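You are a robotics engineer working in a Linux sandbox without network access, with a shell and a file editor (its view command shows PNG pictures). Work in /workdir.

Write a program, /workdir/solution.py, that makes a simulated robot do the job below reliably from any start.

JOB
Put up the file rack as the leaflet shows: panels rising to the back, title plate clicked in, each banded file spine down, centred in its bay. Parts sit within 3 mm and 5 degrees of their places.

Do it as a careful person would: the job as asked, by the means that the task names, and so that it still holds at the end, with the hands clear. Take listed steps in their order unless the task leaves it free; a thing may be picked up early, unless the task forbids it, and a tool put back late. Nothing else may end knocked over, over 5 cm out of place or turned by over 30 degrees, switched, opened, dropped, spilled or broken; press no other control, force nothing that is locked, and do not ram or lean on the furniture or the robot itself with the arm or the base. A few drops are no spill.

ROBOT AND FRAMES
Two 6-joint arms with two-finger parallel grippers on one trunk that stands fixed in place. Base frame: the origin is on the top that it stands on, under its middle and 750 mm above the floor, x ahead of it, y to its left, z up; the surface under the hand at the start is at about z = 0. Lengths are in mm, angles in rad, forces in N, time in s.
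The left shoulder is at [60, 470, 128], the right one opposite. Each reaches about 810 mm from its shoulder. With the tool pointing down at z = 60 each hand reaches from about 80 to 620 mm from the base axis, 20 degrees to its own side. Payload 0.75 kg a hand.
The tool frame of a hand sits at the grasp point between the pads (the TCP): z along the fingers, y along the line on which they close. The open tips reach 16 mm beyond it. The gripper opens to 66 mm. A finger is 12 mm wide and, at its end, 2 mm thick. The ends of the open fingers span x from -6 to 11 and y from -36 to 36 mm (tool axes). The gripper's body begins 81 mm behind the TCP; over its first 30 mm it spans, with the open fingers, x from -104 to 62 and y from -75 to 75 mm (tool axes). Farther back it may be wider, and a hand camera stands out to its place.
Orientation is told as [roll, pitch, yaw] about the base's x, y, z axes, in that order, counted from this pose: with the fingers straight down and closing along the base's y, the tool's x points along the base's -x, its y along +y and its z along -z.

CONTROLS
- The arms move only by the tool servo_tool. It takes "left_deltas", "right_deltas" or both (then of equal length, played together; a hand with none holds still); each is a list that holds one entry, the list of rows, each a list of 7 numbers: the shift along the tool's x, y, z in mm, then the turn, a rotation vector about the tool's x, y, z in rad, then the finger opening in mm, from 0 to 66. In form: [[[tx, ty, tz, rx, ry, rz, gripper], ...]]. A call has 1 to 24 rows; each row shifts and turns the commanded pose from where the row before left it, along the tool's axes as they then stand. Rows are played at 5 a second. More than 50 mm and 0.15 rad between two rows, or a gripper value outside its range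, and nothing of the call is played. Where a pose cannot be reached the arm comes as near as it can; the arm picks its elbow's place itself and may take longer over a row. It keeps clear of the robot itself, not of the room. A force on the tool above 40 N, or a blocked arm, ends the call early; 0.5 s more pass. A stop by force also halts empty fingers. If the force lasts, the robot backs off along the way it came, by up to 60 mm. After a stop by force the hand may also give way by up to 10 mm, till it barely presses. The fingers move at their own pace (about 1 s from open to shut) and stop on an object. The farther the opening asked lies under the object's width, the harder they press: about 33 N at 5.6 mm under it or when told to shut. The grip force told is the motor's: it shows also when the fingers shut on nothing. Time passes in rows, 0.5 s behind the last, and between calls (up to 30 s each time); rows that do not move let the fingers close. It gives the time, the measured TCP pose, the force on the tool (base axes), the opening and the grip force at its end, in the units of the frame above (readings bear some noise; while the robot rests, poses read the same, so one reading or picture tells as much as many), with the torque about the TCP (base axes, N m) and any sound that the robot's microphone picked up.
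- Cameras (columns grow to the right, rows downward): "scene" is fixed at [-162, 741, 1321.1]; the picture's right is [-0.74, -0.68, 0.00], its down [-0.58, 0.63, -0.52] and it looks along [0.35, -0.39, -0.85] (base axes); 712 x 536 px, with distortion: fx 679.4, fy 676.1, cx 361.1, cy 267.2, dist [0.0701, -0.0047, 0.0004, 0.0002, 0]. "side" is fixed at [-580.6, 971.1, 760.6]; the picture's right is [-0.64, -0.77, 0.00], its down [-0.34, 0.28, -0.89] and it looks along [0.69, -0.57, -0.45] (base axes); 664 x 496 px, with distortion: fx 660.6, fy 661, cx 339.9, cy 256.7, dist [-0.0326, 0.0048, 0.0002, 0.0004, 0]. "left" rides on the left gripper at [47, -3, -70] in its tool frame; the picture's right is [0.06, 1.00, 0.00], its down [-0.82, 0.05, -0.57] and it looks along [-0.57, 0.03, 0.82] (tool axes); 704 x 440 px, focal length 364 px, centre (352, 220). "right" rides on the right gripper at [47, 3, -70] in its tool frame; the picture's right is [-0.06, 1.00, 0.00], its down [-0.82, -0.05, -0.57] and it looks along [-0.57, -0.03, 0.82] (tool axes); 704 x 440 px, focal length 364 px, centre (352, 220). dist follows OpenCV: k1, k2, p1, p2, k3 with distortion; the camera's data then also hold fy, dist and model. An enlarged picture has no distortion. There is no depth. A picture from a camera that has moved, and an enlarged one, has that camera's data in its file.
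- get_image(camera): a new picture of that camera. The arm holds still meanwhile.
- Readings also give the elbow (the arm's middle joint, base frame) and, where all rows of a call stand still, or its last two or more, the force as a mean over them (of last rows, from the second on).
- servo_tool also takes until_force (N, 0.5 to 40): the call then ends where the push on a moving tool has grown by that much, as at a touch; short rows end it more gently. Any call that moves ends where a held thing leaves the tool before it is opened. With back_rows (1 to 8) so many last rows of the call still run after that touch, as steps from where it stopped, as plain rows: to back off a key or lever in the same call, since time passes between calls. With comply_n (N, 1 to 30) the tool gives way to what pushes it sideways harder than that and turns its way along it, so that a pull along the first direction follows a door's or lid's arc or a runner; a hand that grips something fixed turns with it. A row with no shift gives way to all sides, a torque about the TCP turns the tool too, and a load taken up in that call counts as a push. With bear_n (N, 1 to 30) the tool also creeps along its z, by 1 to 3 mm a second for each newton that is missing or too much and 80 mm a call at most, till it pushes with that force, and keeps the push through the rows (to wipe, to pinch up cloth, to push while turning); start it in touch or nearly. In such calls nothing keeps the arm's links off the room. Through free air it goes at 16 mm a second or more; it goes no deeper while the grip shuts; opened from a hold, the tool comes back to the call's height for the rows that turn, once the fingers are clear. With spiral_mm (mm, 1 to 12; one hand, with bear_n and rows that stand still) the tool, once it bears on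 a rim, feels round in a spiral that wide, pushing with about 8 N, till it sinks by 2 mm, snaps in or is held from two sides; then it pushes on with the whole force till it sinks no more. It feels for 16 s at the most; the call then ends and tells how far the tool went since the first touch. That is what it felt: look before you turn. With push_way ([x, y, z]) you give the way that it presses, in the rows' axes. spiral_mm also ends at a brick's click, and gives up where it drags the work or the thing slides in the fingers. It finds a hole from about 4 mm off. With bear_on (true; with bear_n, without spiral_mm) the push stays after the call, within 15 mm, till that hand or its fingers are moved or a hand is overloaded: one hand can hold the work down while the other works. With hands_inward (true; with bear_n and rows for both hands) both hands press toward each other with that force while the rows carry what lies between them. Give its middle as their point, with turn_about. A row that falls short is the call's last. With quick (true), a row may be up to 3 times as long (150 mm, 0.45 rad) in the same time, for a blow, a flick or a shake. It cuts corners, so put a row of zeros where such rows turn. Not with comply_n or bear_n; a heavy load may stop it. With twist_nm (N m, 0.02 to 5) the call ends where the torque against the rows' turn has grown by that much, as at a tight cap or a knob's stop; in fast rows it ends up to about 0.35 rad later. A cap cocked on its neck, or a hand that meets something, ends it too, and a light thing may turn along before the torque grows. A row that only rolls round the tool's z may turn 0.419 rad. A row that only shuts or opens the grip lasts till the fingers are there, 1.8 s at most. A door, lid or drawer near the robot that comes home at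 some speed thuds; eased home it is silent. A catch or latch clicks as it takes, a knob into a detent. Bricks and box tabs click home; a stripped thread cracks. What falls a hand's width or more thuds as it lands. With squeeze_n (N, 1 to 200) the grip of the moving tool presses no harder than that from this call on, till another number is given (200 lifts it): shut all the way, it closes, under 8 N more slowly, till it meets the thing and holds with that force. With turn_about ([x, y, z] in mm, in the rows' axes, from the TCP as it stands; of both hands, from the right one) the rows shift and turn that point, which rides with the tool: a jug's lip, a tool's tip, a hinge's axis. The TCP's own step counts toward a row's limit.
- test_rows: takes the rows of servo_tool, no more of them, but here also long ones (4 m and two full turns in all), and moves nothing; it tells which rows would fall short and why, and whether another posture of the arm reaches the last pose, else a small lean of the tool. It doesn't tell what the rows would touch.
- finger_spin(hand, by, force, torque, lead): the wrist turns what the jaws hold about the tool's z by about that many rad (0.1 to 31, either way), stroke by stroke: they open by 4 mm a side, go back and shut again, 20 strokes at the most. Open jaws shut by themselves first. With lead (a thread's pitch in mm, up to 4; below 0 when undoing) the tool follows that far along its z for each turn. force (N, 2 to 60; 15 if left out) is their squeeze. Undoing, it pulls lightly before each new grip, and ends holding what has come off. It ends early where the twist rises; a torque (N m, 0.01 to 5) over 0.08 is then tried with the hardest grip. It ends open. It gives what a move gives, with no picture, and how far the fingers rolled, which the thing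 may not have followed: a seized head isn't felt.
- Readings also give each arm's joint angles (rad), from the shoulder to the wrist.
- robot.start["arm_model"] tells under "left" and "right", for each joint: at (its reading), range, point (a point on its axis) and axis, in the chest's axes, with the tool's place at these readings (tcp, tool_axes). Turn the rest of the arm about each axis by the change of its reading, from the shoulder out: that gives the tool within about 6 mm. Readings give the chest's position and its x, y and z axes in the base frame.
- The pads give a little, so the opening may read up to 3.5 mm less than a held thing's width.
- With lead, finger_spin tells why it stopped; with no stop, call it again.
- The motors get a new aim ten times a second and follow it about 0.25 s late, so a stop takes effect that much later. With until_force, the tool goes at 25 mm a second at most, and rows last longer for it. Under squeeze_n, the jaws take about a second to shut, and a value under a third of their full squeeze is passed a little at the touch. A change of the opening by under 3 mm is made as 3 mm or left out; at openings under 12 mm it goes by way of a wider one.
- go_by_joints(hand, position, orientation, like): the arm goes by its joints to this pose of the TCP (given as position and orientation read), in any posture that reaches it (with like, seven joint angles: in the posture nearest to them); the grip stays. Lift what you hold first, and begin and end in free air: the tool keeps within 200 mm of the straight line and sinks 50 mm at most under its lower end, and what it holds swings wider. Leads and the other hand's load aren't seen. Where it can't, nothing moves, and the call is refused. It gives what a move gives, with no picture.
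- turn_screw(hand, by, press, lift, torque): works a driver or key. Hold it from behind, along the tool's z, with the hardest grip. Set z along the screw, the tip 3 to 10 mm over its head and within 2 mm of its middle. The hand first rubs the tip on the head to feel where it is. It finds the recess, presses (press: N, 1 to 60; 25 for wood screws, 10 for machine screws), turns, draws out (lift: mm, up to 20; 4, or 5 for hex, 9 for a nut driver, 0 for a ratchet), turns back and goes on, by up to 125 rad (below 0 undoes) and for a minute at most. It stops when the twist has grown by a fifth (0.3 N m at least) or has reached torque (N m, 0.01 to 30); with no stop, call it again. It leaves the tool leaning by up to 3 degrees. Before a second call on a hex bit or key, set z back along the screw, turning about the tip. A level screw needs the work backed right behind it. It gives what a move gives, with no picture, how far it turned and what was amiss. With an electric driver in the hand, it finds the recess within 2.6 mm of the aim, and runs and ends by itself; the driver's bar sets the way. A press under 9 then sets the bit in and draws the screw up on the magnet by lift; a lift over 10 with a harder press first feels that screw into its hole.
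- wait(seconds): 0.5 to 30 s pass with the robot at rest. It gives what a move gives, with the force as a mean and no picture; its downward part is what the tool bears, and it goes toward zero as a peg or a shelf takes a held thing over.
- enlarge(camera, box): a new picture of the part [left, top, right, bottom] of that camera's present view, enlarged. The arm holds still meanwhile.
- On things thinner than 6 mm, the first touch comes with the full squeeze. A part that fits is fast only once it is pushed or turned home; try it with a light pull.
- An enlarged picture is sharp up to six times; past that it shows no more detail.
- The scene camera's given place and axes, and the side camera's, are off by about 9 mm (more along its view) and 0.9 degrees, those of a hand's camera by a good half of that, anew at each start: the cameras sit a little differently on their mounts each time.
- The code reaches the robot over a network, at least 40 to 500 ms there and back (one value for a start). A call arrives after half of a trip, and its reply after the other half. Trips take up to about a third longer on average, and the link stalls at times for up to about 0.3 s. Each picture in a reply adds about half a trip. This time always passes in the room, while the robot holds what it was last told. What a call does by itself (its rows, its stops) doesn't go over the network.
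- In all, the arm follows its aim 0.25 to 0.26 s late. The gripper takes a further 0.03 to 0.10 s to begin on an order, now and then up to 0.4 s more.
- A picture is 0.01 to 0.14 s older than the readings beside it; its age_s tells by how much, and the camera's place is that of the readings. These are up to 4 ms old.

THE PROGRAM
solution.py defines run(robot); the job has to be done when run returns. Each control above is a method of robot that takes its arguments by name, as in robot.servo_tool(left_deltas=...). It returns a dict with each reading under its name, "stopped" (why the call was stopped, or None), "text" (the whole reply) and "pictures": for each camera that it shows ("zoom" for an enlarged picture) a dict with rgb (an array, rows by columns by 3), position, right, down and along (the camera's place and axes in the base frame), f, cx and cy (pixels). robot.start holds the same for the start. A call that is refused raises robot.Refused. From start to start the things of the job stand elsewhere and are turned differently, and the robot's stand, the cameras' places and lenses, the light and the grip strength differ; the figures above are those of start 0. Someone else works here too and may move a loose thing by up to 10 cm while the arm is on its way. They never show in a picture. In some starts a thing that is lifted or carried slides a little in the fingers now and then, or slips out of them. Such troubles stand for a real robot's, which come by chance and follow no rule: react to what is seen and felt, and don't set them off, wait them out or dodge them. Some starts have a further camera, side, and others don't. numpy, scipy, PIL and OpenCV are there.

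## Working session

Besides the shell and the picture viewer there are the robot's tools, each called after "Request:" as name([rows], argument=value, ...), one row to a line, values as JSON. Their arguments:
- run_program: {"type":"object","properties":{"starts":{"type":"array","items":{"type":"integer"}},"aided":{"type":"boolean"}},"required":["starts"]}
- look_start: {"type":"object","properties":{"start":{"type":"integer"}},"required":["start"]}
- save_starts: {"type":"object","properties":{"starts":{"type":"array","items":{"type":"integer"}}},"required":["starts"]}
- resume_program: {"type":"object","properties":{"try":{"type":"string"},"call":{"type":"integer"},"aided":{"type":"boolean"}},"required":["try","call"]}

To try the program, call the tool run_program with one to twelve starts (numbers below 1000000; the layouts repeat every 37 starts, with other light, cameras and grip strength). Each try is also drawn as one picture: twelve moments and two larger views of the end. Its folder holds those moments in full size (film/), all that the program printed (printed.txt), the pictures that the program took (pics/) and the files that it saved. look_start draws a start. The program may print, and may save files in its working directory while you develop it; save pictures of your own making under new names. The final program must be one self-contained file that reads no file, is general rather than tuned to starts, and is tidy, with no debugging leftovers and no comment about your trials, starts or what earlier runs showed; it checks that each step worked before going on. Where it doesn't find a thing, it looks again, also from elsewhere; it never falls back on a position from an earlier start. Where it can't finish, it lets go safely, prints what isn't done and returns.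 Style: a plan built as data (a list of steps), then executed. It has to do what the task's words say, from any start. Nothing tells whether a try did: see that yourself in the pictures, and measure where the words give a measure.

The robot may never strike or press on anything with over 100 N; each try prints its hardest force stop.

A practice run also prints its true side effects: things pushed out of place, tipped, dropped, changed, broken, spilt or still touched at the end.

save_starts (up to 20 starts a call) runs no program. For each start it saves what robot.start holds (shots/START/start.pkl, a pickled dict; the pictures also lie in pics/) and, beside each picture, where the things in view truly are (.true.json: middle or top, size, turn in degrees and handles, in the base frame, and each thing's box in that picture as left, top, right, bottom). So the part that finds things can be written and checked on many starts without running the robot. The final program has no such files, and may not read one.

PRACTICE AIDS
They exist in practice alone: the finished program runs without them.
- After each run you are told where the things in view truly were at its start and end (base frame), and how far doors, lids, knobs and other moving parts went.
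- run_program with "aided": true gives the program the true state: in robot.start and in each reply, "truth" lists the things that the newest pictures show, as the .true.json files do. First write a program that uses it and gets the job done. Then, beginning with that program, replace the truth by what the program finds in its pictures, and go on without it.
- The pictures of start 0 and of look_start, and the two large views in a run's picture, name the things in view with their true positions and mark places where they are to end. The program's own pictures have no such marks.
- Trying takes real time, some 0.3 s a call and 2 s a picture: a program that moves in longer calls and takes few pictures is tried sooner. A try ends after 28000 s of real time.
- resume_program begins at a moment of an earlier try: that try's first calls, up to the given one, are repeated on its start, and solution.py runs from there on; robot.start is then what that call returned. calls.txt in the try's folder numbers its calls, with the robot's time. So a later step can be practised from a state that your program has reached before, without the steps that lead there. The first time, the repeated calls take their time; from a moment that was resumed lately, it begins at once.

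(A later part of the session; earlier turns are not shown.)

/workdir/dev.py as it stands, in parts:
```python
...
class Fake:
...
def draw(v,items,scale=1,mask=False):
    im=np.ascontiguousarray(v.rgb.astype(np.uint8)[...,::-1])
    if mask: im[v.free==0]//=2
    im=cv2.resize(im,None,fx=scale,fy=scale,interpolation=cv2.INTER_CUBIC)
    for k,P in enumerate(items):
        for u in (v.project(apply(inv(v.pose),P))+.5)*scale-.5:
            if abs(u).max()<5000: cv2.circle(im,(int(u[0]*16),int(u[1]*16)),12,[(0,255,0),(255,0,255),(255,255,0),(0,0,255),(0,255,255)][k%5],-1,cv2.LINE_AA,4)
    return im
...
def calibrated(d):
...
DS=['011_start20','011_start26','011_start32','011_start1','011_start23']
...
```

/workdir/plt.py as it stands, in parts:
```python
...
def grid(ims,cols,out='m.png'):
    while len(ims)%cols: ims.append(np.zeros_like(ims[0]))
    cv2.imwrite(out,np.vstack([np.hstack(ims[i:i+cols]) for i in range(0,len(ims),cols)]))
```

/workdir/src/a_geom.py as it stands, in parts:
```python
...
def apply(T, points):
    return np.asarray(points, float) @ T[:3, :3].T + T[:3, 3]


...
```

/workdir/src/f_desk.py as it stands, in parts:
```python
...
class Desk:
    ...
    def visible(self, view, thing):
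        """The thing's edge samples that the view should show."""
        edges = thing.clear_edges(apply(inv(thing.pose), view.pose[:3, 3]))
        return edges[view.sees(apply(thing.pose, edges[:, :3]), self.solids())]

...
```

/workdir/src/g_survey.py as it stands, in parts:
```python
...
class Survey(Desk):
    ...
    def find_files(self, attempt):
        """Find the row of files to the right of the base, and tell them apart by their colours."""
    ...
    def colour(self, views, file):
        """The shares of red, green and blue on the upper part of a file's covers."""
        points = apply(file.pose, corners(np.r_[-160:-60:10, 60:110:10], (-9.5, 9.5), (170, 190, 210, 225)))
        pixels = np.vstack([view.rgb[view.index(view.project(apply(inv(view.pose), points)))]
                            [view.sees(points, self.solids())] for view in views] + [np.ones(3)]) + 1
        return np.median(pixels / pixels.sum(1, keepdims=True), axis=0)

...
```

```bash
cd /workdir && cat src/f_desk.py src/g_survey.py
```

```text
# ---------------------------------------------------------------- looking and travelling

EYE_OFFSETS = np.array(sorted(product(range(-120, 121, 30), range(-240, 241, 30), range(-60, 151, 30)), key=norm))


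class Desk:
    """What is known of the desk, and the ways in which the arms look at it and travel over it."""

    def __init__(self, robot):
        self.robot = robot
        self.left, self.right = Arm(robot, "left"), Arm(robot, "right")
        self.base = make_base()
        self.things = [self.base]
        self.fixed = [(np.eye(4), solid) for solid in MAST + [box((-200, 900), (-900, 900), (-50, 0))]]
        self.fixed += [(shift(*arm.shoulder), PEDESTAL) for arm in (self.left, self.right)]
        self.unknown = [(np.eye(4), box((140, 900), (-900, 900), (0, 245)))]

    def other(self, arm):
        return self.right if arm is self.left else self.left

    def solids(self, *but):
        return [(thing.pose, solid) for thing in self.things if thing.pose is not None and thing not in but
                for solid in thing.solids]

    def room(self, arm, path, enough=30.0, but=()):
        """The free space round an arm and its load, at each step of a path."""
        upper, fore, *hand = arm.solids(path)
        load = [(hand[0][0] @ arm.in_hand, solid) for solid in arm.load.solids] if arm.load else []
        others = self.solids(arm.load, *but) + self.unknown + self.fixed + self.other(arm).solids()
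        least = clearances([fore, *hand, *load], others, enough)
        return np.minimum(least, clearances(load, [upper, fore], enough)) if load else least

    def plan(self, arm, poses, freedom):
        """Bend a way through the poses until it is within reach and has room; its ends stay. None if it fails."""
        about = arm.in_hand @ shift(z=arm.load.height / 2) if arm.load else np.eye(4)
        counts, back = step_counts(poses, 30), inv(about)
        ends = self.room(arm, [arm.ik(poses[0]), arm.ik(poses[-1])])
        steps = np.arange(sum(counts) + 1)
        wanted = np.minimum(np.minimum(ends[0] + 5 * steps, ends[1] + 5 * steps[::-1]), 30)

        def bent(x):
            return [poses[0], *(T @ about @ to_pose(v * freedom) @ back for T, v in zip(poses[1:], x.reshape(-1, 6))),
                    poses[-1]]

        def faults(x):
            path = arm.route(bent(x), counts, about)
            return np.r_[x, np.maximum(wanted - self.room(arm, path), 0) / 4,
                         np.maximum([0.2, 0.1, 0.25, 0.2, 0.1, 0.2] - arm.slack(path), 0).ravel() * 25,
                         np.maximum(abs(np.diff(path, axis=0)) - 0.25, 0).ravel() * 10]

        x = np.zeros(6 * (len(poses) - 2))
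        if len(x) and faults(x).max() > 0.5:
            x = least_squares(faults, x, diff_step=None, ftol=0.02, max_nfev=25).x
        path = arm.route(bent(x), [3 * count for count in counts], about)
        roomy = (self.room(arm, path) > np.minimum(np.repeat(wanted, 3)[1:-1] - 6, 14)).all()
        return path if roomy and arm.slack(path[3:]).min() > 0 and abs(np.diff(path, axis=0)).max() < 0.4 else None

    def travel(self, arm, goal, ways=(), pace=40.0):
        """Take the hand to a pose by the first way that works: given ones, direct ones, or by its rest pose."""
        start, rest = arm.pose, self.rest_pose(arm)
        freedom = np.array([50, 50, 50, 10 * DEG, 2 * DEG, 15 * DEG]) if arm.load else spreads(50, 15)
        thirds = [blend(start, goal, s) for s in (1 / 3, 2 / 3)]
        for vias in [*ways, thirds, [shift(z=100) @ T for T in thirds],
                     [blend(start, rest, 0.5), rest, blend(rest, goal, 0.5)]]:
            path = self.plan(arm, [start, *vias, goal], freedom)
            if path is not None:
                return arm.follow(path, pace)
        raise Trouble(f"the {arm.side} arm finds no free way to {np.round(goal[:3, 3])}")

    def rest_pose(self, arm):
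        return tool_pose((260, 0.9 * arm.shoulder[1], 340), 0, -10 * DEG)

    def rest(self, arm):
        self.travel(arm, self.rest_pose(arm))

    def vantage(self, arm, eye, target, yaw):
        """A pose with room and within reach that looks at the target from as near to `eye` as may be."""
        target, solids = np.array(target, float), self.fixed + self.other(arm).solids()
        for offset, more in product(EYE_OFFSETS, (0, 20, -20)):
            T = arm.gaze(eye + offset, target, yaw + more * DEG)
            if (arm.reaches(T, 0.12) and self.room(arm, [arm.ik(T)])[0] >= 25 and not any(
                    solid.hides(apply(inv(pose), [target]), apply(inv(pose), eye + offset)) for pose, solid in solids)):
                return T
        raise Trouble(f"the {arm.side} camera has no view of {np.round(target)}")

    def turn_to(self, arm, eye, target, yaw=0.0):
        goal = self.vantage(arm, eye, target, yaw)
        if arm.miss(goal) > 15:
            self.travel(arm, goal)

    def look(self, arm, eye, target, yaw=0.0):
        self.turn_to(arm, eye, target, yaw)
        return self.shoot(arm)

    def shoot(self, arm, points=None):
        """A picture from a hand's camera; with points, an enlarged one that takes them in."""
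        others = self.other(arm).solids()
        if points is None:
            return View(self.robot.get_image(camera=arm.side)["pictures"][arm.side], arm, others)
        whole = self.robot.start["pictures"][arm.side]
        size = np.array(whole["rgb"].shape[1::-1])
        seen = apply(inv(arm.pose @ arm.mount), points)
        uv = np.clip(whole["f"] * seen[:, :2] / np.maximum(seen[:, 2:], 1) + size / 2, 0, size)
        half = size / 2 * np.clip(((np.ptp(uv, axis=0) + 24) / size).max(), 1 / 5, 1)
        middle = np.clip((uv.min(0) + uv.max(0)) / 2, half, size - half)
        frame = [int(round(v)) for v in (*(middle - half), *(middle + half))]
        return View(self.robot.enlarge(camera=arm.side, box=frame)["pictures"]["zoom"], arm, others)

    def visible(self, view, thing):
        """The thing's edge samples that the view should show."""
        edges = thing.clear_edges(apply(inv(thing.pose), view.pose[:3, 3]))
        return edges[view.sees(apply(thing.pose, edges[:, :3]), self.solids())]

    def riders(self, support):
        return [thing for thing in self.things if thing.support is support]

    def locate(self, views, thing, place, spans, steps):
        """Move a thing, with all that rests on it, to the best of the poses `place(rows)`. Gives the score."""
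        sights = [(view, np.vstack([self.visible(view, thing)] + [moved(rider.local, self.visible(view, rider))
                                                                  for rider in self.riders(thing)])) for view in views]
        sights = [sight for sight in sights if len(sight[1]) >= 8]
        if not sights:
            return 0.0
        found, score = search(sights, place, spans, steps)
        thing.pose = place(found[:1])[0]
        return score[0]

    def measure(self, views, freedoms, reaches=(6, 4, 3, 2, 1.5)):
        """Refine the poses of things, each as far as its freedom allows. Gives the share that fits for each."""
        things, stands = list(freedoms), sorted({tuple(view.angles.round(3)) for view in views})
        pairs = [(view, thing, edges) for view in views for thing in things
                 if len(edges := self.visible(view, thing)) >= 8]
        if not pairs:
            return dict.fromkeys(things, 0.0)
        cameras = {view: (view.pose, len(things) + stands.index(tuple(view.angles.round(3)))) for view in views}

        def placed(thing, x):
            pivot = shift(z=0 if thing.support is self.base else thing.height)
            pose = placed(thing.support, x) @ thing.local if thing.support in things else thing.pose
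            return pose @ pivot @ to_pose(x.reshape(-1, 6)[things.index(thing)]) @ inv(pivot)

        def poses(x):
            return [inv(cameras[view][0] @ to_pose(x.reshape(-1, 6)[cameras[view][1]])) @ placed(thing, x)
                    for view, thing, _ in pairs]

        scale = np.concatenate([*freedoms.values(), *[spreads(1.2, 0.3)] * len(stands)]) + 1e-6
        x, shares = fit([(view, edges) for view, _, edges in pairs], poses, scale, reaches)
        result = {}
        for thing, pose in [(thing, placed(thing, x)) for thing in things]:
            counts = np.array([len(edges) * (one is thing) for _, one, edges in pairs])
            result[thing] = shares @ counts / max(counts.sum(), 30)
            thing.pose = pose
        for arm in (self.left, self.right):
            if arm.load in things:
                arm.in_hand = inv(arm.pose) @ arm.load.pose
        for view in views:  # DEV
            view.shifted = cameras[view][0] @ to_pose(x.reshape(-1, 6)[cameras[view][1]])  # DEV
        return result


# ---------------------------------------------------------------- finding the things

# From the back of the rack to its front, as the leaflet shows.
HEIGHTS = (170, 150, 130, 110, 90)
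COLOURS = {"yellow": (0.53, 0.46, 0.01), "purple": (0.34, 0.17, 0.49), "orange": (0.66, 0.32, 0.02),
           "blue": (0.02, 0.33, 0.65)}

# Places of the camera, counted from the base, and its yaw in degrees, for calibrating each arm.
STANDS = {"left": [((-110, 60, 390), 0), ((-130, -30, 380), 35), ((-60, 90, 390), 70), ((-190, 60, 380), -50),
                   ((-10, 170, 380), -90), ((-160, 130, 440), -20), ((-40, 30, 430), 20), ((-220, 0, 350), 0)],
          "right": [((-190, -120, 380), -10), ((-130, -150, 390), 40), ((-20, -170, 390), 100), ((-220, -60, 380), 60),
                    ((-60, -130, 390), 20), ((-240, -90, 350), 15), ((-170, -60, 440), 35), ((-110, -90, 370), 70)]}

# How far a thing may be from where it is thought to be, along and about its own axes.
ON_DESK = np.array([5, 5, 0, 0, 0, 1.5 * DEG])
IN_SLOT = np.array([3, 5, 1, 1.5 * DEG, 0.3 * DEG, 1 * DEG])
IN_HAND = np.array([3, 2, 3, 0.6 * DEG, 1.5 * DEG, 0.8 * DEG])
SETTLED = np.array([0.5, 0.4, 0.2, 0.6 * DEG, 0.1 * DEG, 0.2 * DEG])


class Survey(Desk):
    """The parts of the rack, their places on the base, and the search for them."""

    def __init__(self, robot):
        super().__init__(robot)
        self.panels, self.title = [make_panel(height) for height in HEIGHTS], make_title()
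        self.files = [make_file(colour) for colour in COLOURS]
        self.stand, self.holder = make_stand(), make_holder()
        self.things += [*self.panels, self.title, *self.files, self.stand, self.holder]
        for panel, x in zip(self.panels, SLOTS):
            panel.home = flat_pose(x, 0, -90 * DEG) @ shift(z=BASE_TOP - 20)
        self.title.home = flat_pose(TITLE_SLOT, 0, -90 * DEG) @ shift(z=BASE_TOP - 12)
        for file, x in zip(self.files, SLOTS):
            file.home = flat_pose(x - 20, 0, 90 * DEG) @ shift(z=BASE_TOP)

    def spot_base(self, attempt):
        """Roughly where the base stands, from a sweep of the left camera."""
        for y in (200, 80, -40, 320):
            near = flat_pose(320, y + 40 * attempt, 0)
            view = self.look(self.left, apply(near, (-110 - 30 * attempt, 40, 390)), near[:3, 3])
            share, seen, _ = sight_base(view, self.base, near, 88)
            if share > 0.75:
                return flat_pose(*(view.pose @ seen)[:2, 3], 0)
        raise Trouble("the base is not to be seen")

    def get_bearings(self, attempt):
        """Find the base, and from pictures of it the errors of both arms and their cameras."""
        self.rest(self.right)
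        near, sightings = self.spot_base(attempt), []
        for arm in (self.left, self.right):
            views, good = [], []
            for eye, yaw in STANDS[arm.side]:
                views.append(self.look(arm, apply(near, eye), apply(near, (0, 0, BASE_TOP)), yaw * DEG))
                share, seen, edges = sight_base(views[-1], self.base, near, 72)
                if share > 0.78:
                    good.append((views[-1], seen, edges))
                if len(good) == 5:
                    break
            if len(good) < 3:
                raise Trouble(f"the {arm.side} camera does not make out the base")
            calibrate_mount(arm, views)
            sightings += good
            self.rest(arm)
        self.base.pose, shares = calibrate_joints(sightings)
        print('  cal', shares, self.left.offset / DEG, self.right.offset / DEG)  # DEV
        NOTE('cal', self, self.base, {}, [])  # DEV
        if np.sort(shares)[1] < 0.7:
            raise Trouble("the pictures of the base do not agree")

    def find_files(self, attempt):
        """Find the row of files to the right of the base, and tell them apart by their colours."""
        arm, centre = self.right, self.base.pose @ shift(60, -320, 8)
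        views = [self.look(arm, apply(centre, (-270, y + 30 * attempt, 430)), apply(centre, (-50, y, 210)))
                 for y in (-120, 0, 120)]
        slots = [shift(y=y) for y in (-81, -27, 27, 81)]
        tops = np.vstack([moved(slot, edge((-172, y, 235), (172, y, 235), (0, y, 0), 0, 12))
                          for slot in slots for y in (-9, 9)])
        place = on_desk(centre)
        found, _ = search([(view, tops) for view in views], place, (200, 90, 33 * DEG), (8, 30, 3 * DEG))
        middle = place(found[:1])[0]
        self.stand.pose = shift(z=-8) @ middle
        for file, slot in zip(self.files, slots):
            file.pose = middle @ slot
            file.rest_on(self.stand)
        views += [self.look(arm, apply(middle, (-330, y, 380)), apply(middle, (-130, 0, 160)), yaw_of(middle))
                  for y in (90, -90)]
        self.locate(views, self.stand, on_desk(self.stand.pose), (8, 40, 2 * DEG), (4, 8, 1 * DEG))
        shares = self.measure(views, {self.stand: ON_DESK, **dict.fromkeys(self.files, IN_SLOT / 2)})
        poses, seen = [file.pose for file in self.files], np.array([self.colour(views, file) for file in self.files])
        order = min(permutations(range(4)), key=lambda order: norm(seen[list(order)] - list(COLOURS.values())))
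        for file, k in zip(self.files, order):
            file.pose = poses[k]
        print('  files', order, norm(seen[list(order)] - list(COLOURS.values()), axis=1), np.array(list(shares.values())))  # DEV
        for file in self.files: NOTE('found', self, file, {}, views if file is self.files[0] else [])  # DEV
        if norm(seen[list(order)] - list(COLOURS.values()), axis=1).max() > 0.2:
            raise Trouble("the four files are not to be told apart")

    def colour(self, views, file):
        """The shares of red, green and blue on the upper part of a file's covers."""
        points = apply(file.pose, corners(np.r_[-160:-60:10, 60:110:10], (-9.5, 9.5), (170, 190, 210, 225)))
        pixels = np.vstack([view.rgb[view.index(view.project(apply(inv(view.pose), points)))]
                            [view.sees(points, self.solids())] for view in views] + [np.ones(3)]) + 1
        return np.median(pixels / pixels.sum(1, keepdims=True), axis=0)

    def find_panels(self, attempt):
        """Find the panels to the left of the base by their heights, and the title plate before them."""
        arm, centre = self.left, flat_pose(340, self.base.pose[1, 3] + 335, 0) @ shift(z=5)
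        views = [self.look(arm, apply(centre, (-150, y + 25 * attempt, 385)), apply(centre, (-20, y / 2, 90)))
                 for y in (-120, -40, 40, 120)]
        place, choices = on_desk(centre), []
        for panel in self.panels:
            top = panel.edges[panel.edges[:, 2] > panel.height - 45]
            found = search([(view, top) for view in views], place, (240, 96, 9 * DEG), (6, 12, 3 * DEG))
            choices.append(list(zip(*distinct(*found, [12, 500, 1], 3))))
        apart = [choice for choice in product(*choices) if np.diff(sorted(row[0] for row, _ in choice)).min() > 25]
        if not apart:
            raise Trouble("the five panels are not to be told apart")
        rows = np.array([row for row, _ in max(apart, key=lambda choice: sum(score for _, score in choice))])
        self.holder.pose = place(np.median(rows, axis=0)[None])[0] @ shift(-30, 0, -5)
        for panel, pose in zip(self.panels, place(rows)):
            panel.pose = pose
            panel.rest_on(self.holder)
        shares = self.measure(views, dict.fromkeys(self.panels, IN_SLOT * [1, 1, 1, 2, 1, 1]))
        print('  panels', [round(float(c[0][1]),2) for c in choices], np.array(list(shares.values())))  # DEV
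        for part in self.panels: NOTE('found', self, part, {}, views if part is self.panels[0] else [])  # DEV
        if min(shares.values()) < 0.6:
            raise Trouble("not all panels are to be seen")

    def find_title(self, attempt):
        title = self.title
        title.pose = self.holder.pose @ flat_pose(-95, 0, -90 * DEG) @ shift(z=8)
        title.rest_on(self.holder)
        target = apply(title.pose, (0, 0, 30))
        views = [self.look(self.left, target + (x, y, 230 + 30 * attempt), target, 0) for x, y in ((-90, -70), (-60, 60))]
        self.locate(views, title, on_desk(title.pose), (32, 32, 9 * DEG), (4, 4, 3 * DEG))
        shares = self.measure(views, {title: IN_SLOT})
        NOTE('found', self, title, shares, views)  # DEV
        if shares[title] < 0.6:
            raise Trouble("the title plate is not to be seen")

    def fence(self, _):
        """From now on, keep out of just those parts of the desk that have not been looked at."""
        back = self.base.pose[0, 3] + 135
        self.unknown = [(self.stand.pose, box((-200, 400), (-600, -125), (0, 140))),
                        (self.holder.pose, box((-125, 400), (140, 500), (0, 90))),
                        (np.eye(4), box((back, 900), (self.stand.pose[1, 3] + 200, 900), (0, 270)))]
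```

```bash
cd /workdir && cat src/h_job.py src/x_dev.py
```

```text
# ---------------------------------------------------------------- the job

# For each kind of part: the watching camera's place and aim, counted from the base, and its yaw in degrees.
POSTS = {"panel": ((-210, -130, 340), (30, 0, 60), 20), "title": ((-240, -150, 220), (-104, 0, 35), 45),
         "file": ((-250, -110, 330), (0, -10, 120), 10)}


class Job(Survey):
    """The steps of putting up the rack. The left hand sets the parts in while the right one watches."""

    # ---- measuring

    def fault(self, part):
        """How far the middle of a part is from its place: shift and turn in the axes of that place."""
        middle = shift(z=part.height / 2)
        return to_vector(inv(self.base.pose @ part.home @ middle) @ part.pose @ middle)

    def foot(self, part):
        """Where the left end of a plate's foot is, counted from its place."""
        end = np.array([-min(part.length / 2, 60), 0, 0])
        return apply(inv(self.base.pose @ part.home) @ part.pose, end) - end

    def take_post(self, kind):
        """Bring the right camera to where it sees a part go in, and see that the base has not been moved."""
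        eye, target, yaw = POSTS[kind]
        self.turn_to(self.right, apply(self.base.pose, eye), apply(self.base.pose, target), yaw * DEG)
        if self.right.opening:
            self.right.grip(0)
        view, before = self.shoot(self.right), self.base.pose
        score = self.locate([view], self.base, on_desk(before), (112, 112, 32 * DEG), (8, 8, 4 * DEG))
        shares = self.measure([view], self.rack())
        if way_length(before, self.base.pose) > 4 or shares[self.base] < .7: NOTE('POST %.2f' % score, self, self.base, shares, [view])  # DEV

    def rack(self):
        return {self.base: ON_DESK, **dict.fromkeys(self.riders(self.base), SETTLED)}

    def watch(self, part, freedom):
        """Measure a part that is at or over its place against the base."""
        views = [self.shoot(self.right, thing.corners) for thing in (part, self.base)]
        if part.support is not self.base:
            self.locate(views, part, in_plane(part.pose, part.height), (12, 8, 6 * DEG), (4, 4, 2 * DEG))
        elif part.kind == "panel":
            self.locate(views[:1], part, leaning(self.base.pose @ part.home, part.height), (8,), (2,))
        shares = self.measure(views, {**self.rack(), part: freedom})
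        NOTE('watch', self, part, shares, views)  # DEV
        if min(shares[part], shares[self.base]) < 0.55:
            raise Trouble(f"the {part.name} or the base is not where it should be")

    # ---- handling

    def reach_for(self, arm, part, grip, opening):
        """Put the open fingers round a part, with the tool at `grip` in the part's frame."""
        arm.grip(opening)
        self.travel(arm, part.pose @ shift(z=45) @ grip)
        if part.support is not self.base:
            view = self.shoot(arm)
            self.locate([view], part, on_desk(part.pose), (12, 0, 3 * DEG), (2, 1, 1 * DEG))
            shares = self.measure([view], {part: IN_SLOT * [1, 1, 1, 0.3, 1, 1]})
            NOTE('hover', self, part, shares, [view])  # DEV
            if shares[part] < 0.55:
                raise Trouble(f"the {part.name} is not where it was")
        arm.go(part.pose @ shift(z=27) @ grip, pace=15, within=1.2)
        arm.go(part.pose @ grip, pace=15, within=1.2)

    def grasp(self, arm, part, grip, opening):
        self.reach_for(arm, part, grip, opening)
        arm.grip(0)
        if not -2.5 < arm.gap - part.thickness < 1.5:
            raise Trouble(f"the {part.name} is not between the fingers")
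        slip = to_vector(inv(part.pose) @ arm.pose @ inv(grip))
        part.rest_on(None)
        arm.take(part, inv(to_pose(slip * [1, 0, 1, 0, 1, 0]) @ grip))

    def holding(self, arm, pose):
        """The tool pose at which the arm's load has this pose."""
        return pose @ inv(arm.in_hand)

    def lift(self, arm, height, pace):
        arm.go(self.holding(arm, arm.load.pose @ shift(z=height)), pace=pace)

    def release(self, arm, *openings):
        arm.take(None, None)
        for opening in openings:
            arm.grip(opening)
        arm.go(shift(z=45) @ arm.pose, pace=15)

    def over_home(self, part, height, along=0.0, tilt=0.0, aside=0.0):
        """The left tool's pose with the part over its place, tilted about the left end of its foot."""
        end = shift(-min(part.length / 2, 60))
        return self.holding(self.left, self.base.pose @ part.home @ shift(along, aside, height)
                            @ end @ turn("y", -tilt * DEG) @ inv(end))

    def enter_slot(self, part):
        """Put one corner of the held plate's foot into its slot, then the rest of the foot."""
        arm, rim = self.left, BASE_TOP - part.home[2, 3]
        for _ in range(3):
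            arm.go(self.over_home(part, rim + 16, 4, 4), pace=12)
            self.watch(part, IN_HAND)
            arm.go(self.over_home(part, rim + 3, 4, 4), pace=10, within=0.6)
            c0 = self.foot(part)  # DEV
            arm.go(self.over_home(part, rim - 5, 4, 4), pace=8, free=False)
            c1 = self.foot(part)  # DEV
            if self.foot(part)[2] > rim - 2.5:
                arm.drive([arm.ik(self.over_home(part, rim - 5, 4, 4, aside)) - arm.offset
                           for aside in (1, 2, 3, 4, 2, 0, -1, -2, -3, -4, -2, 0)], free=False)
            print('    enter', c0, c1, self.foot(part))  # DEV
            if self.foot(part)[2] < rim - 2.5:
                arm.go(*(self.over_home(part, rim - depth, along, tilt)
                         for depth, along, tilt in ((5, -2.5, 4), (6, -2.5, 2), (9, -1, 0))), pace=5, free=False)
                return
        raise Trouble(f"the {part.name} does not find its slot")

    def seat(self, part):
        """Take it that a part rests in its place, on the base, as far as what is known allows."""
        fault = self.fault(part)
        part.pose = self.base.pose @ part.home @ (flat_pose(*fault[[0, 1, 5]]) if part.kind == "file" else np.eye(4))
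        part.rest_on(self.base)

    def check_plate(self, part):
        self.seat(part)
        self.watch(part, SETTLED + [1, 0, 3, 0, 1 * DEG, 0])
        fault = self.fault(part)
        if abs(fault[[0, 2]]).max() > 2.5 or norm(fault[3:]) > 4.5 * DEG:
            raise Trouble(f"the {part.name} does not sit in its slot")

    # ---- steps

    def lack_of_room(self):
        """How much farther left the base must stand for its files to leave room at the stand."""
        return 132 - apply(inv(self.stand.pose) @ self.base.pose, [(x, -180, 0) for x in (-50, 90)])[:, 1].min()

    def make_room(self, _):
        """Slide the base a little to the left if need be, holding it by the bar between two slots."""
        arm, grip = self.left, tool_pose((0, 20, BASE_TOP + 9), -90 * DEG)
        way = min(self.lack_of_room(), 42)
        if way < 8:
            return
        self.rest(self.right)
        arm.grip(38)
        self.travel(arm, shift(z=35) @ self.base.pose @ grip)
        view = self.shoot(arm)
        shares = self.measure([view], {self.base: ON_DESK})
        NOTE('room', self, self.base, shares, [view])  # DEV
        goal = self.base.pose @ grip
        arm.go(shift(z=11) @ goal, pace=10, within=0.7)
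        arm.go(shift(z=-2) @ goal, pace=6, free=False)
        print('    room', way, (arm.pose - goal)[:3, 3])  # DEV
        if (arm.pose - goal)[2, 3] > 3:
            arm.drive([arm.ik(shift(x, 0, -2) @ goal) - arm.offset for x in (1, 2, 3, 4, 2, 0, -1, -2, -3, -4, -2, 0)],
                      free=False)
        arm.grip(0)
        if not 28 < arm.gap < 36:
            raise Trouble("the fingers have missed the slots")
        start = arm.pose
        arm.go(shift(y=way) @ start, pace=10, free=False)
        arm.go(shift(y=2 * way - (arm.pose - start)[1, 3]) @ start, pace=10, free=False)
        print('    room', arm.gap, (arm.pose - start)[:3, 3])  # DEV
        self.base.pose = shift(*(arm.pose - start)[:2, 3]) @ self.base.pose
        arm.go(arm.pose, free=False)
        self.release(arm, 38)
        self.rest(arm)
        self.take_post("panel")
        if self.lack_of_room() > 22:
            raise Trouble("the base stands too near to the stand")

    def panel_grip(self, panel):
        return tool_pose((-35, 0, panel.height - 7), 0, (-20 if self.base.pose[1, 3] < 60 else -10) * DEG)

    def put_panel(self, panel, _):
        arm = self.left
        if not arm.load:
            self.grasp(arm, panel, self.panel_grip(panel), 34)
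            self.lift(arm, 25, 10)
            self.lift(arm, 140, 30)
        self.take_post("panel")
        hover = self.over_home(panel, 45)
        self.travel(arm, hover, [[shift(-30, 100, 120) @ hover, shift(-10, 30, 70) @ hover]])
        self.enter_slot(panel)
        arm.go(self.over_home(panel, -3), pace=8, free=False)
        print('    in', self.foot(panel))  # DEV
        self.release(arm, 10, 24)
        self.check_plate(panel)

    def put_title(self, title, _):
        arm = self.left
        if not arm.load:
            self.grasp(arm, title, tool_pose((0, 0, title.height + 3)), 24)
            self.lift(arm, 22, 10)
        self.take_post("title")
        self.travel(arm, self.over_home(title, 40))
        self.enter_slot(title)
        arm.clicked = False
        for depth in range(4, 25, 4):
            arm.go(self.over_home(title, -depth), pace=8, free=False)
            print('    in', self.foot(title), arm.force)  # DEV
            if arm.clicked:
                break
        arm.go(arm.pose, free=False)
        self.release(arm, 16)
        self.check_plate(title)

    def straighten(self, _):
        """Stand up again those panels that lean so far in their slots that their middles are out of place."""
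        arm = self.left
        self.travel(arm, self.base.pose @ tool_pose((-20, 200, 300), -90 * DEG, -20 * DEG))
        self.take_post("panel")
        for panel in self.panels[:2]:
            for _ in range(6):
                self.check_plate(panel)
                if abs(self.fault(panel)[1]) < 1.8:
                    break
                self.seat(panel)
                self.reach_for(arm, panel, shift(z=5) @ self.panel_grip(panel), 26)
                arm.grip(0)
                self.release(arm, 10, 22)

    def fetch_file(self, file, _):
        """With the right hand, stand a file on the free desk before the rack, turned as it will go in."""
        arm = self.right
        spot = flat_pose(112, self.base.pose[1, 3] / 2 + 20, 90 * DEG)
        self.travel(self.left, tool_pose((150, spot[1, 3] + 330, 340), -90 * DEG, -35 * DEG))
        self.grasp(arm, file, tool_pose((0, 0, file.height - 6), 0, -35 * DEG), 33)
        start = file.pose
        arm.go(self.holding(arm, start @ shift(-5, 0, 15)), pace=10)
        arm.go(self.holding(arm, start @ shift(-40, 0, 60)), pace=20)
        y, between = apply(start, (-200, 0, 0))[1], (apply(start, (-200, 0, 0))[1] + spot[1, 3]) / 2
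        high = [start @ shift(-70, 0, 170), start @ shift(-100, 0, 275),
                flat_pose(200, y, yaw_of(start) / 2 + 45 * DEG) @ shift(z=280),
                flat_pose(115, between, 90 * DEG) @ shift(z=200)]
        low = [start @ shift(-170, 0, 65), flat_pose(70, y - 30, 30 * DEG) @ shift(z=70),
               flat_pose(95, between, 65 * DEG) @ shift(z=70)]
        self.travel(arm, self.holding(arm, spot @ shift(z=30)),
                    [[self.holding(arm, pose) for pose in way] for way in (high, low)], 30)
        arm.go(self.holding(arm, spot @ shift(z=10)), pace=12, within=1.5)
        arm.go(self.holding(arm, spot @ shift(z=-6)), pace=8, free=False)
        print('    stand', fv(to_vector(inv(spot) @ file.pose)))  # DEV
        self.release(arm, 60)
        file.pose = flat_pose(*file.pose[:2, 3], yaw_of(file.pose))
        self.rest(arm)

    def file_grip(self, file):
        return tool_pose((0, 0, file.height - 6), np.pi, -35 * DEG)

    def put_file(self, file, _):
        arm = self.left
        self.grasp(arm, file, self.file_grip(file), 60)
        self.lift(arm, 20, 10)
        height = max(panel.height for panel in self.panels if abs(panel.home[0, 3] - file.home[0, 3]) < 30)
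        along = next(along for along in range(0, 300, 20) if arm.reaches(self.over_home(file, height, along), 0.1))
        hover = self.over_home(file, height, along)
        self.travel(arm, hover, [[shift(0, along, height + 30) @ arm.pose, shift(-80, 0, 20) @ hover]], 30)
        self.take_post("file")
        self.watch(file, IN_HAND)
        arm.go(self.over_home(file, height - 10, along), pace=10, within=1.5)
        arm.go(self.over_home(file, height - 60, along), self.over_home(file, 14, 10), pace=18)
        self.watch(file, IN_HAND)
        self.centre_file(file)

    def centre_file(self, file):
        """Set the held file down in its bay, again and again until it stands in the middle."""
        arm, standing = self.left, np.array([4, 4, 0.1, 0.4 * DEG, 0.02 * DEG, 1 * DEG])
        for _ in range(4):
            arm.go(self.over_home(file, 5), pace=8, within=0.6)
            arm.go(self.over_home(file, -4), pace=6, free=False)
            print('    down', fv(self.fault(file)))  # DEV
            self.seat(file)
            self.watch(file, standing)
            if norm(file.local[:2, 3] - file.home[:2, 3]) < 1.1:
                break
        self.release(arm, 27)
        self.seat(file)
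        self.watch(file, standing)


def run(robot):
    robot = Rec(robot)  # DEV
    job = Job(robot)
    plan = [(job.get_bearings,), (job.find_files,), (job.find_panels,), (job.find_title,), (job.fence,),
            (job.make_room,), *((job.put_panel, panel) for panel in job.panels), (job.put_title, job.title),
            (job.straighten,), *((step, file) for file in job.files for step in (job.fetch_file, job.put_file))]
    try:
        for step, *parts in plan:
            print(step.__name__, robot.n, job.left.reply['time'], round(time.process_time()))  # DEV
            step(*parts, 0)
        job.rest(job.left); job.rest(job.right)
    except Trouble as trouble:
        print(trouble)
    finally:  # DEV
        pickle.dump(KEEP, open('keep.pkl', 'wb'))  # DEV

# ---- development helpers
import pickle,time
np.set_printoptions(precision=2,suppress=True,linewidth=200)
class Rec:
    def __init__(s,robot): s._r=robot; s.start=robot.start; s.Refused=robot.Refused; s.log=[]; s.truth={}; s._t(robot.start); s.n=0
    def _t(s,r):
        for t in r.get('truth',[]): s.truth[t['name']]=t
    def __getattr__(s,name):
        def f(**k):
            r=getattr(s._r,name)(**k); s._t(r); s.n+=1
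            s.log.append(dict(n=s.n,name=name,args=k,r={a:b for a,b in r.items() if a!='pictures'}))
            ex=[l for l in r['text'].split('\n') if not l.startswith(('left_','right_','time','chest','left joints','right joints','taken','stops so far')) and 'f, cx' not in l]
            if ex and name!='test_rows': print('   #%d'%s.n,ex)
            return r
        return f
    def save(s): pickle.dump(s.log,open('log.pkl','wb'))
    def tr(s,*names):
        for n,t in s.truth.items():
            if any(n.startswith(x) for x in names): print('   TRUE',n,t['centre'],t.get('yaw'),t.get('tilt'),t.get('foot_top_z'))
    def T(s,name):
        t=[t for n,t in s.truth.items() if n.startswith(name)][0]; return flat_pose(*t['centre'][:2],(t['yaw']+90)*DEG)
def fmt(T):
    return '%s %s'%(T[:3,3].round(1),np.degrees(Rotation.from_matrix(T[:3,:3]@DOWN[:3,:3]).as_euler('xyz')).round(1))
def fv(v): return '%s %s'%(np.round(v[:3],2),np.degrees(v[3:]).round(2))
DRIVES=[]
KEEP=[]
TN={'170':'tallest rack','150':'tall rack','130':'medium rack','110':'low rack','90 ':'lowest rack','tit':'title','bas':'slotted'}
def true_of(rb,part):
    key=TN.get(part.name[:3],part.name.split()[0]+' banded'); return [t for n,t in rb.truth.items() if n.startswith(key)][0]
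def NOTE(tag,J,part,shares,views):
    rb=J.robot; s='  %s %s'%(tag,part.name[:6])
    if shares: s+=' sh %.2f/%.2f'%(shares.get(J.base,0),shares.get(part,0))
    if getattr(rb,'truth',0):
        t=true_of(rb,part); c=apply(part.pose,(0,0,part.height/2)); b=np.array(true_of(rb,J.base)['centre'])*[1,1,0]
        if part is J.base: s+=' err %s'%((c-b)[:2].round(1))
        else: s+=' err %s'%((c-J.base.pose[:3,3])-(t['centre']-b)).round(1)+' t%d'%t['tilt']
        if part.support is J.base: s+=' lean '+''.join(str(int(true_of(rb,p)['tilt'])) for p in J.panels if p.support is J.base)
    if tag=='watch': s+=' fault '+fv(J.fault(part))
    print(s)
    KEEP.append((tag,[dict(rgb=v.rgb.astype(np.uint8),f=v.f,centre=v.centre,size=v.size,cam=v.pose,shifted=getattr(v,'shifted',v.pose),mask=np.packbits(v.free),others=v.others and [(T,S.points) for T,S in v.others]) for v in views],part.name,{**{t.name:t.pose for t in J.things},**{'on '+t.name:t.support.name for t in J.things if t.support}}))
```

```bash
cd /workdir && cat dev.py t2.py plt.py mont.py; ls runs; cat shots/14/pics/000_scene.true.json 2>/dev/null | head -c 3000 || ls shots/14
```

```text
import glob,pickle,json,os
src=''.join(open(f).read() for f in sorted(glob.glob('/workdir/src/[a-x]*.py')))
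exec(compile(src,'src','exec'))
class Fake:
    Refused=RuntimeError
    def __init__(s,n): s.start=pickle.load(open(f'/workdir/shots/{n}/start.pkl','rb'))
import time
def dataset(d):
    st,V,tr=pickle.load(open(f'/workdir/runs/{d}/views.pkl','rb'))
    rb=Fake(0); rb.start=st; A={s:Arm(rb,s) for s in ('left','right')}; out=[]
    for tag,side,gap,p in V:
        A[side].gap=gap; v=View(p,A[side]); v.tag=tag; out.append(v)
    return A,out,tr
def draw(v,items,scale=1,mask=False):
    im=np.ascontiguousarray(v.rgb.astype(np.uint8)[...,::-1])
    if mask: im[v.free==0]//=2
    im=cv2.resize(im,None,fx=scale,fy=scale,interpolation=cv2.INTER_CUBIC)
    for k,P in enumerate(items):
        for u in (v.project(apply(inv(v.pose),P))+.5)*scale-.5:
            if abs(u).max()<5000: cv2.circle(im,(int(u[0]*16),int(u[1]*16)),12,[(0,255,0),(255,0,255),(255,255,0),(0,0,255),(0,255,255)][k%5],-1,cv2.LINE_AA,4)
    return im
from plt import grid
def calibrated(d):
    A,V,tr=dataset(d); f=f'/workdir/runs/{d}/cal.pkl'; base=make_base()
    if not os.path.exists(f):
        for a in A.values(): calibrate_mount(a,[v for v in V if v.arm is a])
        c=tr['slotted rack base']['centre']; Z=[]
        for v in V:
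            if v.tag in('base','find'):
                sh,P,e=sight_base(v,base,flat_pose(c[0]+10,c[1]-20,0),72); print(round(sh,2),end=' ')
                if sh>.75: Z.append((v,P,e))
        B,sh=calibrate_joints(Z); print(sh,B[:2,3]-c[:2])
        pickle.dump((B,[(a.offset,a.mount) for a in A.values()]),open(f,'wb'))
    base.pose,Q=pickle.load(open(f,'rb'))
    for a,(o,m) in zip(A.values(),Q): a.offset,a.mount=o,m
    for v in V: v.free=v.beside_fingers()
    return A,V,tr,base
DS=['011_start20','011_start26','011_start32','011_start1','011_start23']
class Sim(Fake):
    """kinematic stand-in: follows rows exactly"""
    def __init__(s,n):
        Fake.__init__(s,n); s.arms={k:Arm(s,k) for k in ('left','right')}; s.rows=0
    def servo_tool(s,**k):
        r={'stopped':None,'text':''}
        for side,a in s.arms.items():
            for row in k.get(side+'_deltas',[[]])[0]: a.aim=a.aim@to_pose(row[:6]); a.gap=row[6]; s.rows+=1
            q0=a.angles; q=a.ik(a.aim); q=q+a.lag_terms(q,np.sign(q-q0)*(side+"_deltas" in k))@a.lag; a.angles=q; r[side+'_joint angles']=np.insert(q*(1 if side=='right' else a.MIRROR),2,0); r[side+'_position']=a.fk(q)[:3,3]; r[side+'_finger_gap']=a.gap; r[side+'_force']=[0,0,0]
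        return r
def truth(s):
    T={}
    for f in glob.glob(f'/workdir/shots/{s}/pics/*.true.json'):
        for t in json.load(open(f))['things']: T[t['name']]=t
    return T
def tpose(T,name,z=0):
    t=[t for n,t in T.items() if n.startswith(name)][0]; return flat_pose(*t['centre'][:2],(t['yaw']+90)*DEG)@shift(z=z)
STARTS=sorted(map(int,os.listdir('/workdir/shots')))
class Loose(View):
    def __init__(s,d): s.__dict__.update(d); s.images={'free':s.mask}
    pose=property(lambda s:s.__dict__.get('shifted',s.cam))
def keep(d): return [(k[0],[Loose(v) for v in k[1]],*k[2:]) for k in pickle.load(open(f'/workdir/runs/{d}/keep.pkl','rb'))]
class Kept(View):
    def __init__(s,d):
        s.__dict__.update(d); s.rgb=s.rgb.astype(np.float32); s.shades=np.log(s.rgb+18); s.free=np.unpackbits(d['mask'])[:s.size.prod()].reshape(s.size[::-1]); s.maps={}
        s.others=[(T,Solid(P)) for T,P in d['others']]; s.angles=to_vector(s.cam); s.use='cam'
    pose=property(lambda s:getattr(s,s.use))
def kept(d,pick=lambda tag,name:True):
    for tag,V,name,poses in pickle.load(open(f'/workdir/runs/{d}/keep.pkl','rb')):
        if V and pick(tag,name):
            J=Job(Fake(0))
            for t in J.things: t.pose=poses.get(t.name)
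            for t in J.things:
                if poses.get('on '+t.name): t.rest_on([u for u in J.things if u.name==poses['on '+t.name]][0])
            yield tag,J,[t for t in J.things if t.name==name][0],[Kept(v) for v in V]
def overlay(J,v,things,scale=1):
    v.use='shifted'; im=draw(v,[apply(t.pose,J.visible(v,t)[:,:3]) for t in things],scale); v.use='cam'; return im
from dev import *
# offline check of the survey's picture work on the stored views
for d in DS:
    A,V,tr,base=calibrated(d); off=base.pose@inv(tpose(tr,'slotted'))
    print(d,[round(sight_base(v,base,shift(20,-30)@base.pose,72)[0],2) for v in V if v.tag in('base','find')])
    rb=Fake(0); rb.truth=tr; J=Job(rb); J.base.pose=base.pose
    for tag,f in(('files',J.find_files),('panels',J.find_panels)):
        vs=[v for v in V if v.tag==tag]; it=iter(vs[::-1]*2); J.look=lambda *a:next(it)
        try: f(0)
        except Trouble as t: print(t)
import numpy as np, cv2
COL=[(200,0,0),(0,0,220),(0,150,0),(0,150,200),(150,0,150),(0,0,0)]
def panel(series,title='',W=300,H=220,line=False):
    im=np.full((H,W,3),255,np.uint8)
    X=np.concatenate([s[0] for s in series]);Y=np.concatenate([s[1] for s in series])
    x0,x1,y0,y1=X.min(),X.max()+1e-9,Y.min(),Y.max()+1e-9
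    P=lambda x,y:(int(10+(x-x0)/(x1-x0)*(W-20)),int(H-10-(y-y0)/(y1-y0)*(H-35)))
    cv2.line(im,P(x0,0),P(x1,0),(200,)*3);cv2.line(im,P(0,y0),P(0,y1),(200,)*3)
    for k,(x,y) in enumerate(series):
        for i in range(len(x)):
            cv2.circle(im,P(x[i],y[i]),2,COL[k%6],-1)
            if line and i: cv2.line(im,P(x[i-1],y[i-1]),P(x[i],y[i]),COL[k%6])
    cv2.putText(im,'%s x%.3g..%.3g y%.3g..%.3g'%(title,x0,x1,y0,y1),(3,14),0,.4,(0,0,0));cv2.rectangle(im,(0,0),(W-1,H-1),(0,0,0))
    return im
def grid(ims,cols,out='m.png'):
    while len(ims)%cols: ims.append(np.zeros_like(ims[0]))
    cv2.imwrite(out,np.vstack([np.hstack(ims[i:i+cols]) for i in range(0,len(ims),cols)]))
import sys
from PIL import Image, ImageDraw
def mont(files,out,cols=3,w=660,labels=None):
    ims=[Image.open(f).convert('RGB') for f in files]
    ims=[i.resize((w,int(i.height*w/i.width)),Image.LANCZOS) for i in ims]
    h=max(i.height for i in ims); rows=(len(ims)+cols-1)//cols
    M=Image.new('RGB',(w*cols,h*rows))
    for k,i in enumerate(ims):
        ImageDraw.Draw(i).text((3,3),labels[k] if labels else files[k][-32:],fill=(255,255,0))
        M.paste(i,((k%cols)*w,(k//cols)*h))
    M.save(out)
if __name__=='__main__':
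    mont(sys.argv[4:],sys.argv[1],int(sys.argv[2]),int(sys.argv[3]))
002_start1
004_start0
005_start2
006_start18
007_start2
008_start11
008_start14
008_start18
009_start2
009_start4
010_start2
011_start1
011_start18
011_start20
011_start23
011_start26
011_start32
012_start14
012_start33
013_start14
013_start20
014_start14
014_start20
015_start20
015_start32
016_start2
017_start14
017_start20
018_start20
019_start20
020_start20
021_start20
{"time_s": 0.0, "things": [{"name": "slotted rack base", "centre": [320.0, 10.0, 14.0], "size": [240.0, 240.0, 28.0], "yaw": -90.0, "tilt": 0, "foot_top_z": [0.0, 28.0], "box": [320, 265, 444, 376]}, {"name": "lowest rack panel", "centre": [345.0, 286.0, 50.0], "size": [6.0, 150.0, 90.0], "yaw": -90.0, "tilt": 0, "foot_top_z": [5.0, 95.0], "box": [504, 274, 530, 351]}, {"name": "low rack panel", "centre": [345.0, 418.0, 60.0], "size": [6.0, 150.0, 110.0], "yaw": -90.0, "tilt": 0, "foot_top_z": [5.0, 115.0], "box": [575, 266, 606, 349]}, {"name": "medium rack panel", "centre": [345.0, 242.0, 70.0], "size": [6.0, 150.0, 130.0], "yaw": -90.0, "tilt": 0, "foot_top_z": [5.0, 135.0], "box": [484, 264, 512, 352]}, {"name": "tall rack panel", "centre": [345.0, 374.0, 80.0], "size": [6.0, 150.0, 150.0], "yaw": -90.0, "tilt": 0, "foot_top_z": [5.0, 155.0], "box": [559, 254, 590, 349]}, {"name": "tallest rack panel", "centre": [345.0, 336.0, 90.0], "size": [6.0, 150.0, 170.0], "yaw": -90.0, "tilt": 4, "foot_top_z": [5.0, 175.0], "box": [526, 249, 575, 350]}, {"name": "blue banded file", "centre": [374.0, -328.0, 126.0], "size": [18.0, 360.0, 235.0], "yaw": -101.0, "tilt": 0, "foot_top_z": [8.0, 243.0], "box": [126, 205, 227, 441]}, {"name": "orange banded file", "centre": [395.0, -222.0, 126.0], "size": [18.0, 360.0, 235.0], "yaw": -101.0, "tilt":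 0, "foot_top_z": [8.0, 243.0], "box": [199, 212, 290, 449]}, {"name": "purple banded file", "centre": [363.0, -381.0, 126.0], "size": [18.0, 360.0, 235.0], "yaw": -101.0, "tilt": 0, "foot_top_z": [8.0, 243.0], "box": [90, 203, 199, 438]}, {"name": "yellow banded file", "centre": [384.0, -275.0, 126.0], "size": [18.0, 360.0, 235.0], "yaw": -101.0, "tilt": 0, "foot_top_z": [8.0, 243.0], "box": [162, 209, 255, 445]}, {"name": "title plate", "centre": [220.0, 330.0, 25.0], "size": [70.0, 6.0, 34.0], "yaw": -90.0, "tilt": 0, "foot_top_z": [8.0, 42.0], "box": [503, 262, 539, 272]}, {"name": "panel holder", "centre": [315.0, 330.0, 10.0], "size": [210.0, 240.0, 20.0], "yaw": -90.0, "tilt": 0, "foot_top_z": [0.0, 20.0], "box": [470, 259, 601, 366]}, {"name": "file rack leaflet", "centre": [554.0, 280.0, 133.0], "size": [420.0, 193.0, 265.0], "yaw": -90.0, "tilt": 0, "foot_top_z": [0.0, 265.0], "box": [414, 368, 729, 482]}, {"name": "folder stand", "centre": [379.0, -301.0, 25.0], "size": [210.0, 260.0, 50.0], "yaw": -101.0, "tilt": 0, "foot_top_z": [0.0, 50.0], "box": [248, 293, 292, 424]}, {"name": "document envelope", "centre": [694.0, -34.0, 186.0], "size": [228.0, 24.0, 365.0], "yaw": -88.0, "tilt": 0, "foot_top_z": [3.0, 368.0], "box": [263, 430, 469, 474]}, {"name": "document envelope", "centre": [718.0, -33.0, 181.0], "size": [232.0, 22.0, 355.0], "yaw": -88.0, "tilt": 0, "foot_top_z": [3.0, 358.0], "box": [260, 455, 474, 499]}]}
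```

```bash
cd /workdir && cat > t7.py <<'EOF'
from dev import *
for d in DS:
    A,V,tr,base=calibrated(d)
    rb=Fake(0); rb.truth=tr; J=Job(rb); J.base.pose=base.pose
    vs=[v for v in V if v.tag=='files']; it=iter(vs[::-1]*2); J.look=lambda *a:next(it)
    try: J.find_files(0)
    except Trouble as t: print(t)
    for f in J.files: print(f.name,J.colour(vs,f))
    if d==DS[0]: grid([draw(v,[apply(f.pose,J.visible(v,f)[:,:3]) for f in J.files]) for v in vs[:4]],2)
EOF
python t7.py 2>&1 | grep -v found
```

```text
  files (2, 0, 3, 1) [0.14 0.1  0.01 0.35] [0.   0.72 0.71 0.97 0.77]
the four files are not to be told apart
yellow file [0.47 0.42 0.11]
purple file [0.35 0.23 0.39]
orange file [0.67 0.31 0.02]
blue file [0.22 0.32 0.45]
  files (2, 0, 3, 1) [0.03 0.09 0.02 0.27] [0.   0.79 0.79 0.88 0.84]
the four files are not to be told apart
yellow file [0.52 0.44 0.02]
purple file [0.28 0.24 0.48]
orange file [0.66 0.31 0.03]
blue file [0.18 0.31 0.51]
  files (2, 0, 3, 1) [0.06 0.07 0.19 0.31] [0.   0.77 0.79 0.72 0.88]
the four files are not to be told apart
yellow file [0.51 0.42 0.04]
purple file [0.34 0.23 0.43]
orange file [0.57 0.31 0.12]
blue file [0.23 0.32 0.44]
  files (2, 0, 3, 1) [0.11 0.04 0.06 0.3 ] [0.   0.78 0.76 0.84 0.78]
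the four files are not to be told apart
yellow file [0.5  0.4  0.06]
purple file [0.34 0.21 0.46]
orange file [0.62 0.31 0.06]
blue file [0.2  0.3  0.52]
  files (2, 0, 3, 1) [0.07 0.05 0.01 0.05] [0.   0.78 0.87 0.84 0.85]
yellow file [0.5  0.45 0.06]
purple file [0.34 0.21 0.47]
orange file [0.67 0.31 0.02]
blue file [0.05 0.31 0.64]
```

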